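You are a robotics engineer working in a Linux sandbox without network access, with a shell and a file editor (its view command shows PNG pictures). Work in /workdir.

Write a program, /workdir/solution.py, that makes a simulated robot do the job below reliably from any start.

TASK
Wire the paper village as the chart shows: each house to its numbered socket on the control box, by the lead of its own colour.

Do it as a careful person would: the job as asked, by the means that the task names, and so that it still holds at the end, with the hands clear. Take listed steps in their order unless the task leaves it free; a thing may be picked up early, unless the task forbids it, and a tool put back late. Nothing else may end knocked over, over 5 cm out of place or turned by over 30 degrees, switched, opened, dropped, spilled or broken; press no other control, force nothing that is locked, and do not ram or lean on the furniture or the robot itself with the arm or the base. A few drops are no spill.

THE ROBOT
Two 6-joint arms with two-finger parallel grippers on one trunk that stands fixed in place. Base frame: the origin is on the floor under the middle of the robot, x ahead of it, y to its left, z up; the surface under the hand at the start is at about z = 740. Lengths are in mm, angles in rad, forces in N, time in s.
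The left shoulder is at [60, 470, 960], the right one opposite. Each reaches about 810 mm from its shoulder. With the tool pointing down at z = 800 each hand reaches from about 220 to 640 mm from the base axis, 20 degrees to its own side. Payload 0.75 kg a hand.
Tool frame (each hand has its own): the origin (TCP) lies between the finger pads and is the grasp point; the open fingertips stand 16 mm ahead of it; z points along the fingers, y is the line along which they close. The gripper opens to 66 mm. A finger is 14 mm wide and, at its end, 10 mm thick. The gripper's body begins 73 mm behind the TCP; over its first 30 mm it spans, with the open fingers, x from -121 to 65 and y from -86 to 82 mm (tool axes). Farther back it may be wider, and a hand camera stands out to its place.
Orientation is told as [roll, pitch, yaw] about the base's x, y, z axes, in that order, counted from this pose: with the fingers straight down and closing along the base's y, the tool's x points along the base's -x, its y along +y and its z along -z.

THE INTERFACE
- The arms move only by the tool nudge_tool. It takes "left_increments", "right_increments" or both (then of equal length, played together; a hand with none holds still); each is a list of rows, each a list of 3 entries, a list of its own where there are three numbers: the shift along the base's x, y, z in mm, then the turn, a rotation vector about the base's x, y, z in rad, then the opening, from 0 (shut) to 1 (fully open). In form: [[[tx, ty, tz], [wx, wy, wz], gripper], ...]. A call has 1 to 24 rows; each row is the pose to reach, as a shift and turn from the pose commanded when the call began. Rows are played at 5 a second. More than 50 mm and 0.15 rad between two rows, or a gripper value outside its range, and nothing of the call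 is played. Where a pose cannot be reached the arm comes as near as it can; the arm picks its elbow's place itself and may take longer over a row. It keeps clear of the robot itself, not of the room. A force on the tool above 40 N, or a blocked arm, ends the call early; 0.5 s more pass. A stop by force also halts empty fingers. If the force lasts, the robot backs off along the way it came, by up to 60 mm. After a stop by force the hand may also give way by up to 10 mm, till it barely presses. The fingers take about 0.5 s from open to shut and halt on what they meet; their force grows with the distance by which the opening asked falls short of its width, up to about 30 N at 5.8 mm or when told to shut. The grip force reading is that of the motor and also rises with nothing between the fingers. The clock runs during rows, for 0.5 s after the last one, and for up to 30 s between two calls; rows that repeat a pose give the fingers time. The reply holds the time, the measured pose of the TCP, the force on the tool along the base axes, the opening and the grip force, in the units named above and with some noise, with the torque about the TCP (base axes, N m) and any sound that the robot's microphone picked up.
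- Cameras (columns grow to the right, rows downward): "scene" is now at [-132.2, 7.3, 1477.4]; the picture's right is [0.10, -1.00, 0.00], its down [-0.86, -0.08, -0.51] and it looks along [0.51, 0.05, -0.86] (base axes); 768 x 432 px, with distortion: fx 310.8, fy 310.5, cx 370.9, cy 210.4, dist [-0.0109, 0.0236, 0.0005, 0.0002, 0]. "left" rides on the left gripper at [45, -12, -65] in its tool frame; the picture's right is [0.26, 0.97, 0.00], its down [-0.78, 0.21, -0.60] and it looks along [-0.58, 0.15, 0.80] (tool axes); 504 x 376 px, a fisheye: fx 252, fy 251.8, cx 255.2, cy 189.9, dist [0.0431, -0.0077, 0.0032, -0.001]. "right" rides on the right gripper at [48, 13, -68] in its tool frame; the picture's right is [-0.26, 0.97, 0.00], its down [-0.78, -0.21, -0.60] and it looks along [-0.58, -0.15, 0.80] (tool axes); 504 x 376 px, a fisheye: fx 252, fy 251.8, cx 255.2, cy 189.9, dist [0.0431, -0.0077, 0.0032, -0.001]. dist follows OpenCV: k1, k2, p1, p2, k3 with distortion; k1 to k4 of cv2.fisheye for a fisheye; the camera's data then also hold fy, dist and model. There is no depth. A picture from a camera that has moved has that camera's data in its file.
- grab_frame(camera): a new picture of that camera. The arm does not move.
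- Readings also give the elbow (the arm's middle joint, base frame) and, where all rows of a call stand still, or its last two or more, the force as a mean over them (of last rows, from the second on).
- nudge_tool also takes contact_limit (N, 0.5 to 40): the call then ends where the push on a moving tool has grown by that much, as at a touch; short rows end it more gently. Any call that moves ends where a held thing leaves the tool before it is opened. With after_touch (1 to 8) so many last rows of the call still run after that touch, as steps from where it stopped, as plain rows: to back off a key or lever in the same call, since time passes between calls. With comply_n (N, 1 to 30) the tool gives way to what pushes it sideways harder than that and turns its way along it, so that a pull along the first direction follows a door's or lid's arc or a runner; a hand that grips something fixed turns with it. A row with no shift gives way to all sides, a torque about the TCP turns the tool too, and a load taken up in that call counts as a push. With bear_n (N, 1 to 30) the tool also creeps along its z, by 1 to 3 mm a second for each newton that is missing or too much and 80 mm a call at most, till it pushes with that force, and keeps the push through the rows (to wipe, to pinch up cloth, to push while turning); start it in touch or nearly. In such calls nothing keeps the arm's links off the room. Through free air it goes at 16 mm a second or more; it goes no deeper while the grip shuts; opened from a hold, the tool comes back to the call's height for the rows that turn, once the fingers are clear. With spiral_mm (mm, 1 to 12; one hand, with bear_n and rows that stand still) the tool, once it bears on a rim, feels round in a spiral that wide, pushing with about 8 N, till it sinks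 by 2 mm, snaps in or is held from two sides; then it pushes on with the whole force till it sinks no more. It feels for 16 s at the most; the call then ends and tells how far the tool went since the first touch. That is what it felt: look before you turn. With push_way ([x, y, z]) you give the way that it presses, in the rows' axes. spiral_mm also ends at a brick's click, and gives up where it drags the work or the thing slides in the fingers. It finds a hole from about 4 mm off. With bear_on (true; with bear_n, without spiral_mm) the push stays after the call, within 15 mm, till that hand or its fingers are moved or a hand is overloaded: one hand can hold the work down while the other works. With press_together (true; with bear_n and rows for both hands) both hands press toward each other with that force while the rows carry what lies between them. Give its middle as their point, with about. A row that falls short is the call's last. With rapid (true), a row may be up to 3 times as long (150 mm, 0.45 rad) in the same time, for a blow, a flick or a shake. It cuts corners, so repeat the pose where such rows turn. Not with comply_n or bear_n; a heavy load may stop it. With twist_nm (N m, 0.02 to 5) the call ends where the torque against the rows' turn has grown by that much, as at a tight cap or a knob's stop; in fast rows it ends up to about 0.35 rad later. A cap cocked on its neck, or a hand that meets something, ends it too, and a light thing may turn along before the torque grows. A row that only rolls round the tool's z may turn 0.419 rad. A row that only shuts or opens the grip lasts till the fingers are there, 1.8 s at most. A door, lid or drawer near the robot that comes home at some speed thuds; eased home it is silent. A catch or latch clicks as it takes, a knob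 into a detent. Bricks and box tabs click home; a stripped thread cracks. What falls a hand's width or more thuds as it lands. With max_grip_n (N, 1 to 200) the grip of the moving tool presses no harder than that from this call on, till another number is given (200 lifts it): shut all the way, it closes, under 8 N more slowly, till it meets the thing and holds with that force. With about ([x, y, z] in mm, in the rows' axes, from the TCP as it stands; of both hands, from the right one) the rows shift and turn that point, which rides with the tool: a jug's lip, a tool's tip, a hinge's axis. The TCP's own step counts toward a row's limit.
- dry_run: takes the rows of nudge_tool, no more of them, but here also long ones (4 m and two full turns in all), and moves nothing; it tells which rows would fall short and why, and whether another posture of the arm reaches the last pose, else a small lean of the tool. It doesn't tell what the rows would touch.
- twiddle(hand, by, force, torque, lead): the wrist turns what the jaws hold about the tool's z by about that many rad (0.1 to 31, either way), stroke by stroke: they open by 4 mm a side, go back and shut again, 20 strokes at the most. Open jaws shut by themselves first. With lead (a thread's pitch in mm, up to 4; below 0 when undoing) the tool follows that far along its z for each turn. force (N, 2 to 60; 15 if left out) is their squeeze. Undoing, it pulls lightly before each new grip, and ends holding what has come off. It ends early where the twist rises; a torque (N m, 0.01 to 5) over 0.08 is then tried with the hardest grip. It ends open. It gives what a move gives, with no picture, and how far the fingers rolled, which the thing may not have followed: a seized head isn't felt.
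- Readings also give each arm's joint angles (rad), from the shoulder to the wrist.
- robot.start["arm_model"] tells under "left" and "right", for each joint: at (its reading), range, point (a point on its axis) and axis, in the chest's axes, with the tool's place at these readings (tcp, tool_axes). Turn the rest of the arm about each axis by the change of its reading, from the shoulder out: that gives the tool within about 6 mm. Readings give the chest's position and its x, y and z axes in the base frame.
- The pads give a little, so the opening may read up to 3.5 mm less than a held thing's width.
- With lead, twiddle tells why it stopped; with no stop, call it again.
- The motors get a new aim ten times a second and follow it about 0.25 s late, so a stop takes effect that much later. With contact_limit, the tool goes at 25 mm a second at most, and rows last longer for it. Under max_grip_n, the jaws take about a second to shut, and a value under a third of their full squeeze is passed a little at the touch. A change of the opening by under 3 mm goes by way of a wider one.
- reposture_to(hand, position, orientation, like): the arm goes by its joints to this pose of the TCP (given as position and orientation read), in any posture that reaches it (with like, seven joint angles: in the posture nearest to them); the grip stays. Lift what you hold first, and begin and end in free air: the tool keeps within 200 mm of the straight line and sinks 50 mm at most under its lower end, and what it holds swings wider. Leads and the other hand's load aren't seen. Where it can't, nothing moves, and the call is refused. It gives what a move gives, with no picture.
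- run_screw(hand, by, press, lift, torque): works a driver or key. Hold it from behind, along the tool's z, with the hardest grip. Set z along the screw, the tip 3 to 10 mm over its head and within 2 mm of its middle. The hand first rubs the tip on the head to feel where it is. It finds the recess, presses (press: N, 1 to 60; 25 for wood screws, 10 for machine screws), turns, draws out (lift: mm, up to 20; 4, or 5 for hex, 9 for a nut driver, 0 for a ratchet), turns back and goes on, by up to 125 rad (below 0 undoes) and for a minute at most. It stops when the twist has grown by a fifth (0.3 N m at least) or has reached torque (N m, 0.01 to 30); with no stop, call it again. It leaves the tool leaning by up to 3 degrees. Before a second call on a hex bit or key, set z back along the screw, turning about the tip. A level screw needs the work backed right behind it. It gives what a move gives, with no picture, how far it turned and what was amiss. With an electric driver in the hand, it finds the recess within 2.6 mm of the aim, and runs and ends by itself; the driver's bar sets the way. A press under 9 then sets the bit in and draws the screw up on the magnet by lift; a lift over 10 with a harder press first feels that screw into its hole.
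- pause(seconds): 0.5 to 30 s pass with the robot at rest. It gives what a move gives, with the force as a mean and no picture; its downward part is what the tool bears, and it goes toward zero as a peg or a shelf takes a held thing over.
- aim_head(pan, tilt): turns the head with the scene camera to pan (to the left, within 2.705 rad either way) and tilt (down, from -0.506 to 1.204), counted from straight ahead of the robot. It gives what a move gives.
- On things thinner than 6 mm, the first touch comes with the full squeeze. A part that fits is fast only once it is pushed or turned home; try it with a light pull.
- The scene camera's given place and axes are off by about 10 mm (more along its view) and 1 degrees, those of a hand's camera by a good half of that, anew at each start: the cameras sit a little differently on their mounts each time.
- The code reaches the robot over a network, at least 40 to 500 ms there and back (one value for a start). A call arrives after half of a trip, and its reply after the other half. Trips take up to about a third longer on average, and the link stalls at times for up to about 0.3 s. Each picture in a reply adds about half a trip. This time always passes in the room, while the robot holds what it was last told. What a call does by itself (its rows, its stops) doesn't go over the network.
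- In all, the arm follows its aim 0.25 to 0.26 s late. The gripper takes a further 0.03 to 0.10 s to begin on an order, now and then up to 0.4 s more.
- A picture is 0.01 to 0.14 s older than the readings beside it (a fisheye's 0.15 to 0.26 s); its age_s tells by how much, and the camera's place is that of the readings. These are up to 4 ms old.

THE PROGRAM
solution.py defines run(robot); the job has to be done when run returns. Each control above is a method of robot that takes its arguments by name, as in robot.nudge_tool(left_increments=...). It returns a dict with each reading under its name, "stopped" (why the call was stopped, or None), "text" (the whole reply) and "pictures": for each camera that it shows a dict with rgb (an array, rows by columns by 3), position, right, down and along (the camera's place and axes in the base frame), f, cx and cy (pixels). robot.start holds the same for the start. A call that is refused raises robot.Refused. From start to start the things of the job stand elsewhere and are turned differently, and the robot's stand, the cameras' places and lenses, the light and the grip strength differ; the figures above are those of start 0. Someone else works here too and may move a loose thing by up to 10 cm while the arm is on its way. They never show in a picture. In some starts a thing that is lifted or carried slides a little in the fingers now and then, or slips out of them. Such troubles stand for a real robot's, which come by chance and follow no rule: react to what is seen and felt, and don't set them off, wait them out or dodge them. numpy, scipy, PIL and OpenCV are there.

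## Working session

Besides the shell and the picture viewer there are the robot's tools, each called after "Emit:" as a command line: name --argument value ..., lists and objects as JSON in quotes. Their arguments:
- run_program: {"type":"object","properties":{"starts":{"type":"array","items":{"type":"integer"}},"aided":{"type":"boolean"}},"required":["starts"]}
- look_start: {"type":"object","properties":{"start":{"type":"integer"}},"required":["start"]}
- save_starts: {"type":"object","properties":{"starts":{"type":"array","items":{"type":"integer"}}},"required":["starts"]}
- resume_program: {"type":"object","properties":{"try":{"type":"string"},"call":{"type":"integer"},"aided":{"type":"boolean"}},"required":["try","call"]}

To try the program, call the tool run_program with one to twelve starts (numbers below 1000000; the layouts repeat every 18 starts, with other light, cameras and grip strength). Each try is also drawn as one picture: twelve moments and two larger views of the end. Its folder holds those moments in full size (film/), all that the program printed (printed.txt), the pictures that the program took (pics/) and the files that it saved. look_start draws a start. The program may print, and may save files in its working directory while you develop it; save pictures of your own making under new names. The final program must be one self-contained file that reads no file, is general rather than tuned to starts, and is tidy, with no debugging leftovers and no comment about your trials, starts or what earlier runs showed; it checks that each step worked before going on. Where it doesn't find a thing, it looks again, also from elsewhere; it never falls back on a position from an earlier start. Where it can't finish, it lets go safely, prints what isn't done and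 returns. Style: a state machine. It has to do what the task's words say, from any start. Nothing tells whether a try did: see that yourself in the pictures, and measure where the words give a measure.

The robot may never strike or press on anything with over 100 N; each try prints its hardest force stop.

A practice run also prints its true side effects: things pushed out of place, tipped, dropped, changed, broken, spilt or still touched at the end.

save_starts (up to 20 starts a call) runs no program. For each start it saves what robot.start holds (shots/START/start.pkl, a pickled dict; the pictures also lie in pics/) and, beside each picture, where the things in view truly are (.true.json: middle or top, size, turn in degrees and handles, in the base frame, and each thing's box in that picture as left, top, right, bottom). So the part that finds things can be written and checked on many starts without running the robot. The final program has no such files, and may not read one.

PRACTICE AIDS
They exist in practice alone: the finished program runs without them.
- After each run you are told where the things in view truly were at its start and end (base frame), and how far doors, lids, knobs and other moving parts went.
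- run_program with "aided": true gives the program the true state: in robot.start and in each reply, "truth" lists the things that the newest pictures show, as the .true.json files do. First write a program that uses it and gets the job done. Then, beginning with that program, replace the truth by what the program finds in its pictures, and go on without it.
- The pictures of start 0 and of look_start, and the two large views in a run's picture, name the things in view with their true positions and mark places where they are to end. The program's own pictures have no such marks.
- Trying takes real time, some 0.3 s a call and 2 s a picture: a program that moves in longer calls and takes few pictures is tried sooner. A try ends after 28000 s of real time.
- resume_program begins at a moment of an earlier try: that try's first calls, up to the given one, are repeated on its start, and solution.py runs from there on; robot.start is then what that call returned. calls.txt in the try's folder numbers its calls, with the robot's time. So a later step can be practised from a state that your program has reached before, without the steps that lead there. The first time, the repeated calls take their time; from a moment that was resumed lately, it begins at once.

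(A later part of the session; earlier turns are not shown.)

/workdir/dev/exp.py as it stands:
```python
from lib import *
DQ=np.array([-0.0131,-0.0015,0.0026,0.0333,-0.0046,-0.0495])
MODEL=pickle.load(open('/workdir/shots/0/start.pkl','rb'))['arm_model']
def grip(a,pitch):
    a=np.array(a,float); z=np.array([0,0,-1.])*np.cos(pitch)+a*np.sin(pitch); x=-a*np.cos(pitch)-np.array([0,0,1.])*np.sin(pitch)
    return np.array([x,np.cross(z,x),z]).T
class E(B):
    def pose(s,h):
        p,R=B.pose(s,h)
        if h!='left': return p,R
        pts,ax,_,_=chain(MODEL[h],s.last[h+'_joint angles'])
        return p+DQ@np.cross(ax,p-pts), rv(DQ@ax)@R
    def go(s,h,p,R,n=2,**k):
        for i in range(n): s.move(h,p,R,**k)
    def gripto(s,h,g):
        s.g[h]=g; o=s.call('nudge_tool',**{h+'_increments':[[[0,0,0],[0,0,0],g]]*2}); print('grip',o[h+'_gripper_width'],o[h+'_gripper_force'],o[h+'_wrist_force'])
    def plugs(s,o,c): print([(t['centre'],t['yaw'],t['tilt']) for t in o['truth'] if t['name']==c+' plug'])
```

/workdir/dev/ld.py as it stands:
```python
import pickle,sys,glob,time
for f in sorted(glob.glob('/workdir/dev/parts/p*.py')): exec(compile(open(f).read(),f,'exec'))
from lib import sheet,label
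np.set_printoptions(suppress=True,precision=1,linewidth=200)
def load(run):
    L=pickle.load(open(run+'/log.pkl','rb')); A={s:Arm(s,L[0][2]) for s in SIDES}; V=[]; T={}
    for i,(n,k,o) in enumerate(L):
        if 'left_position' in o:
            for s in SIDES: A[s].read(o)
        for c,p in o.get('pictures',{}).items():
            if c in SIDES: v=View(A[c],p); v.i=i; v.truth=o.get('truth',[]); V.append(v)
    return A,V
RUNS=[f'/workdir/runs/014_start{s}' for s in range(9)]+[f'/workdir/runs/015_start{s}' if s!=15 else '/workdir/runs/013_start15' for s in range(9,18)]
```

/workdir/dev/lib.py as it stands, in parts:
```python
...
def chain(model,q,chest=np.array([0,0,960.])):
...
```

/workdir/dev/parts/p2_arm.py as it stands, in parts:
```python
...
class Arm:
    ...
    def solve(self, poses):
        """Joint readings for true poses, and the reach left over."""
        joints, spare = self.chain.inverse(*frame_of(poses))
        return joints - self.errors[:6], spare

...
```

```bash
cd /workdir/dev; python - <<'E'
import pickle,numpy as np
L=pickle.load(open('/workdir/runs/012_start0/log.pkl','rb'))
for i,(n,k,o) in enumerate(L[:16]):
    r=k.get('left_increments')
    print(i,n,{a:b for a,b in k.items() if 'incr' not in a},len(r) if r else '',np.round(r[-1][0],1) if r else '',o.get('left_position'),o.get('left_orientation'),o.get('left_wrist_force'),o.get('time'),o.get('stopped'))
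for i,(n,k,o) in enumerate(L):
    if 'spiral_mm' in k: print(o['text'][:1500]); break
E
cat ctl.py | head -70
```

```text
0 start {}   [438.6, 166.6, 783.6] [0.003, -0.361, 0.012] [-3.1, 3.1, 1.7] 27.1 None
1 nudge_tool {} 3 [-7.8 -3.3 10.8] [431.7, 163.9, 786.6] [0.0, -0.37, 0.003] [4.2, -2.5, -2.9] 28.4 None
2 nudge_tool {} 3 [ 8.6  5.9 -9.6] [435.7, 165.1, 784.9] [0.007, -0.368, 0.004] [-2.8, 2.4, 2.5] 29.8 None
3 nudge_tool {} 3 [ 4.6  1.3 -0.2] [439.3, 165.5, 784.5] [0.003, -0.365, 0.012] [-4.8, 3.9, 1.5] 31.2 None
4 nudge_tool {} 3 [3.8 1.3 0.1] [443.6, 167.0, 785.2] [0.002, -0.365, 0.011] [-4.5, 3.5, -0.4] 32.5 None
5 nudge_tool {'bear_n': 16, 'push_way': [1, 0, 0], 'spiral_mm': 4} 6 [0 0 0] [454.6, 166.8, 785.0] [0.028, -0.33, -0.005] [-1.2, 0.6, 2.2] 37.0 stopped in row 6 (left hand): it sank and bears again, or is held from two sides; the commanded pose is now the measured one
6 nudge_tool {} 8 [-40   0   0] [416.3, 169.1, 779.0] [0.036, -0.325, -0.004] [4.5, -4.5, -3.3] 39.4 None
7 nudge_tool {} 3 [23.4 -0.1  9.9] [433.1, 169.4, 784.6] [-0.002, -0.367, 0.021] [-0.4, -0.6, -3.9] 40.7 None
8 nudge_tool {} 3 [ -0.6   3.2 -11.7] [434.9, 168.5, 785.4] [0.003, -0.361, 0.009] [-3.9, 3.7, 1.7] 42.1 None
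9 nudge_tool {} 3 [ 5.4  0.4 -0.7] [440.4, 169.3, 784.8] [0.003, -0.365, 0.007] [-5.4, 3.1, 1.2] 43.5 None
10 nudge_tool {} 3 [ 2.7 -0.4 -0.2] [443.4, 168.1, 785.4] [0.0, -0.365, 0.007] [-4.5, 3.5, 2.5] 44.8 None
11 nudge_tool {'bear_n': 16, 'push_way': [1, 0, 0], 'spiral_mm': 4} 6 [0 0 0] [454.8, 166.7, 785.2] [0.03, -0.333, -0.011] [-0.9, 1.3, 1.4] 49.3 stopped in row 6 (left hand): it sank and bears again, or is held from two sides; the commanded pose is now the measured one
12 nudge_tool {} 8 [-40   0   0] [416.6, 168.6, 780.5] [0.038, -0.328, -0.009] [4.5, -4.3, -3.4] 51.7 None
13 nudge_tool {} 3 [19.3 -1.7 -3.8] [432.3, 163.2, 784.8] [-0.004, -0.368, 0.017] [-2.8, 2.8, 1.2] 53.0 None
14 nudge_tool {} 3 [ 3.1  1.5 -0.4] [435.0, 164.5, 783.9] [0.003, -0.365, 0.012] [-3.8, 4.4, 1.1] 54.5 None
15 nudge_tool {} 3 [ 5.2 -0.5  0.7] [440.3, 163.6, 784.6] [0.008, -0.365, 0.01] [-5.1, 3.4, 1.6] 55.8 None
time: 37.0
left_position: [454.6, 166.8, 785.0]
left_orientation: [0.028, -0.33, -0.005]
left_wrist_force: [-1.2, 0.6, 2.2]
left_mean force: [-12.47, 6.63, 4.89]
left_torque: [-0.08, -0.09, -0.03]
left_gripper_width: 11.6
left_gripper_force: 30.5
left_joint angles: [0.752, 0.623, 0.0, 1.653, -0.393, 0.675, 1.033]
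left_elbow: [220.5, 318.2, 1170.5]
right_position: [327.7, -399.8, 1002.9]
right_orientation: [0.01, 0.003, 0.0]
right_wrist_force: [1.4, 0.9, 1.1]
right_mean force: [1.4, 0.74, -0.24]
right_torque: [-0.06, 0.1, -0.02]
right_gripper_width: 65.5
right_gripper_force: 0.1
right_joint angles: [0.25, -0.25, 0.0, 2.03, 0.01, 1.361, 0.246]
right_elbow: [45.1, -472.8, 1264.2]
left joints allow a turn about the tool's z of: [4.014, -1.92]
the left tool went since the first touch: [6.1, 0.1, 0.5]
chest position: [0.0, 0.0, 960.0]
chest axes: [[1.0, 0.0, 0.0001], [0.0, 1.0, 0.0], [-0.0001, 0.0, 1.0]]
head pan, tilt: [0.096, 1.035]
heard: snap
stopped in row 6 (left hand): it sank and bears again, or is held from two sides; the commanded pose is now the measured one
from lib import *
from exp import DQ,grip
JOINTS=[0,1,3,4,5,6]
def turn(w):
    return cv2.Rodrigues(np.asarray(w,float))[0]
class Chain:
    def __init__(s,m,chest):
        s.at=np.array(m['at'])[JOINTS]; s.pt=np.array(m['point'])[JOINTS]+chest; a=np.array(m['axis'])[JOINTS]; s.ax=a/np.linalg.norm(a,axis=1)[:,None]
        s.tcp=np.array(m['tcp'])+chest; u,_,v=np.linalg.svd(np.array(m['tool_axes']).T); s.R=u@v
    def fk(s,q):
        A=np.eye(3); t=np.zeros(3); P=[]; X=[]
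        for j in range(6):
            P.append(A@s.pt[j]+t); X.append(A@s.ax[j]); Rj=turn(s.ax[j]*(q[j]-s.at[j])); t=t+A@(s.pt[j]-Rj@s.pt[j]); A=A@Rj
        p=A@s.tcp+t; X=np.array(X)
        return p,A@s.R,np.vstack([np.cross(X,p-np.array(P)).T,X.T])
    def ik(s,p,R,q):
        q=np.array(q,float); W=np.r_[1,1,1,200,200,200.]
        for _ in range(40):
            t,Rt,J=s.fk(q); e=np.r_[p-t,lv(R@Rt.T)]*W; J=J*W[:,None]
            if abs(e).max()<0.01: break
            d=np.linalg.solve(J.T@J+np.eye(6)*4,J.T@e); q+=d*min(1,0.3/abs(d).max())
        return q
class Arm:
    def __init__(s,b,h,dq):
        s.b=b; s.h=h; s.c=Chain(b.r.start['arm_model'][h],np.array([0,0,960.])); s.dq=dq
        s.play=np.array([.0055,.0125,.008,.002,.0025,.004]); s.lag=np.zeros(6); s.g=1.; s.read()
    def read(s):
        o=s.b.last; s.q=s.c.ik(np.array(o[s.h+'_position']),rpy(o[s.h+'_orientation']),np.array(o[s.h+'_joint angles'])[JOINTS])
        s.p,s.R,s.J=s.c.fk(s.q+s.dq); s.F=np.array(o.get(s.h+'_mean force',o[s.h+'_wrist_force']))
    def move(s,p,R,step=30,hold=1,anchor=True,extra=0,**k):
        s.read(); q0=s.q; qt=s.c.ik(p,R,q0+s.dq)-s.dq; d=qt-q0
        dist=np.linalg.norm(p-s.p); ang=np.linalg.norm(lv(R@s.R.T)); far=dist>25 or ang>0.1
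        dend=d
        if far: dend=qt+s.dq-s.c.ik(p+(s.p-p)*0.15,rv(lv(s.R@R.T)*0.15)@R,qt+s.dq)
        need=abs(dend)>np.array([.0005,.0005,.0007,.002,.002,.004])
        new=np.where(need,s.play*np.sign(dend),s.lag*0.7)
        p0,R0_,_=s.c.fk(q0+s.lag); p1,R1,_=s.c.fk(qt+new+extra)
        rows=[]; a=np.zeros(3); w=np.zeros(3)
        if not far:
            pa,Ra,_=s.c.fk(q0+new*0.9); a=pa-p0; w=lv(Ra@R0_.T); rows.append([list(a),list(w),s.g])
        A=p1-p0; W=lv(R1@R0_.T); n=int(min(22,max(1,np.ceil(np.linalg.norm(A-a)/step),np.ceil(np.linalg.norm(W-w)/0.12))))
        rows+=[[list(a+(A-a)*min(1,(i+1)/n)),list(w+(W-w)*min(1,(i+1)/n)),s.g] for i in range(n+hold)]
        o=s.b.call('nudge_tool',**{s.h+'_increments':rows},**k); s.read()
        lag=qt+new+extra-s.q
        if anchor:
            went=(s.q-q0)*np.sign(dend)>0.001
            if not far:
                rev=went&need&(s.lag*new<-0.3*s.play**2); rev[3:]=False
                s.play=np.where(rev,np.clip(s.play+0.2*(qt-s.q)*np.sign(dend),0.002,0.025),s.play)
            lag=np.where(need&(went|far),s.play*np.sign(dend),np.clip(lag,-s.play,s.play))
        s.lag=lag
        return o
    def settle(s,p,R,tol=0.5,n=6,**k):
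        es=[]
        for i in range(n):
            s.move(p,R,**k); e=s.p-p; es.append(np.round(e,1).tolist())
            if abs(e).max()<tol: break
        print('  settle',es,np.round(s.play[:3]*1e3,1))
    def grip(s,g,**k):
        s.g=g; o=s.b.call('nudge_tool',**{s.h+'_increments':[[[0,0,0],[0,0,0],g]]*2},**k); q=s.q; s.read(); s.lag=s.lag-(s.q-q); return o
def notes(o): return [l for l in o['text'].split('\n') if not l.startswith(('left_','right_','chest','head','time','left j','right j'))]
def tr(o,c): return [(t['centre'],t['yaw'],t['tilt']) for t in o.get('truth',[]) if t['name']==c+' plug']
```

```bash
cd /workdir; df -h . | tail -1; du -sh runs; ls runs/014_start3 runs/014_start3/pics | head -30; free -g | head -2; cd dev; python - <<'E'
from ld import *
np.set_printoptions(precision=2)
C=pickle.load(open('cal.pkl','rb')); A,V,vil=C[0]
for a in A.values():
    print(a.chain.range.tolist())
    for p in ([400,290,1000,0,-25,0],[400,290,1000,0,-20,0],[400,60,1000,0,-25,0],[430,110,1000,0,55,0],[370,100,890,0,40,0],[456,0,773,0,25,0],[456,0,773,0,35,0],[456,-40,773,0,35,-20],[456,-60,773,0,35,-30],[506,30,773,0,25,0],[506,-10,773,0,35,-25],[232,484,747,90,25,0],[300,-20,747,-45,25,0],[300,-20,747,0,25,0],[300,20,747,45,25,0],[430,200,747,90,25,-25]):
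        p=np.array(p,float); p[3:]=np.radians(p[3:]); p[[1,3,5]]*=a.sign
        print(p[:3],np.degrees(p[3:]),*a.solve(p))
    break
E
```

```text
/dev/vda        252G  2.4G   79G   3% /
445M	runs
runs/014_start3:
calls.txt
film
film.png
log.pkl
pics
printed.txt
solution.py

runs/014_start3/pics:
000_left.json
000_left.png
000_right.json
000_right.png
000_scene.json
000_scene.png
002_left.json
002_left.png
003_right.json
003_right.png
005_left.json
005_left.png
006_right.json
006_right.png
009_left.json
009_left.png
010_right.json
010_right.png
012_left.json
012_left.png
               total        used        free      shared  buff/cache   available
Mem:               3           0           3           0           0           3
[[-3.05433, 3.05433], [-1.81514, 1.22173], [0.03491, 3.10669], [-3.05433, 3.05433], [-1.8326, 2.19911], [-3.05433, 3.05433]]
[ 400.  290. 1000.] [  0. -25.   0.] [0.41 0.38 1.27 0.14 1.89 0.46] 86.42967010400218
[ 400.  290. 1000.] [  0. -20.   0.] [0.43 0.32 1.34 0.11 1.8  0.46] 97.11063254511998
[ 400.   60. 1000.] [  0. -25.   0.] [0.78 1.01 0.19 0.34 2.24 0.99] -30.944447645396167
[ 430.  110. 1000.] [ 0. 55.  0.] [ 1.09  0.26  1.7  -1.12  0.96  1.68] 164.91255881354425
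[370. 100. 890.] [ 0. 40.  0.] [ 1.15  0.36  1.8  -0.91  0.86  1.73] 186.66736309928314
[456.   0. 773.] [ 0. 25.  0.] [ 1.01  0.99  0.96 -0.47  0.99  1.24] 44.515031485545705
[456.   0. 773.] [ 0. 35.  0.] [ 1.06  0.96  1.09 -0.73  0.89  1.48] 61.08597673597967
[456. -40. 773.] [  0.  35. -20.] [ 1.04  0.92  1.21 -0.79  0.53  1.75] 77.06098125089773
[456. -60. 773.] [  0.  35. -30.] [ 1.03  0.93  1.24 -0.94  0.36  1.99] 82.50256711000475
[506.  30. 773.] [ 0. 25.  0.] [ 0.91  1.01  0.91 -0.44  0.97  1.12] 39.29583144720311
[506. -10. 773.] [  0.  35. -25.] [ 0.91  0.91  1.25 -0.76  0.36  1.68] 84.06501001190293
[232. 484. 747.] [90. 25.  0.] [ 0.43  0.27  2.7  -0.91  0.53  2.87] 417.0176276685441
[300. -20. 747.] [-45.  25.   0.] [ 1.19  0.73  1.59 -0.43  0.44  0.76] 143.07357296222756
[300. -20. 747.] [ 0. 25.  0.] [ 1.29  0.87  1.31 -0.57  0.91  1.64] 92.67073591144333
[300.  20. 747.] [45. 25.  0.] [ 1.25  0.96  1.11 -0.44  1.3   2.22] 62.801662680742766
[430. 200. 747.] [ 90.  25. -25.] [ 0.91  0.77  1.59 -0.76  1.02  3.07] 143.16735985083096
```

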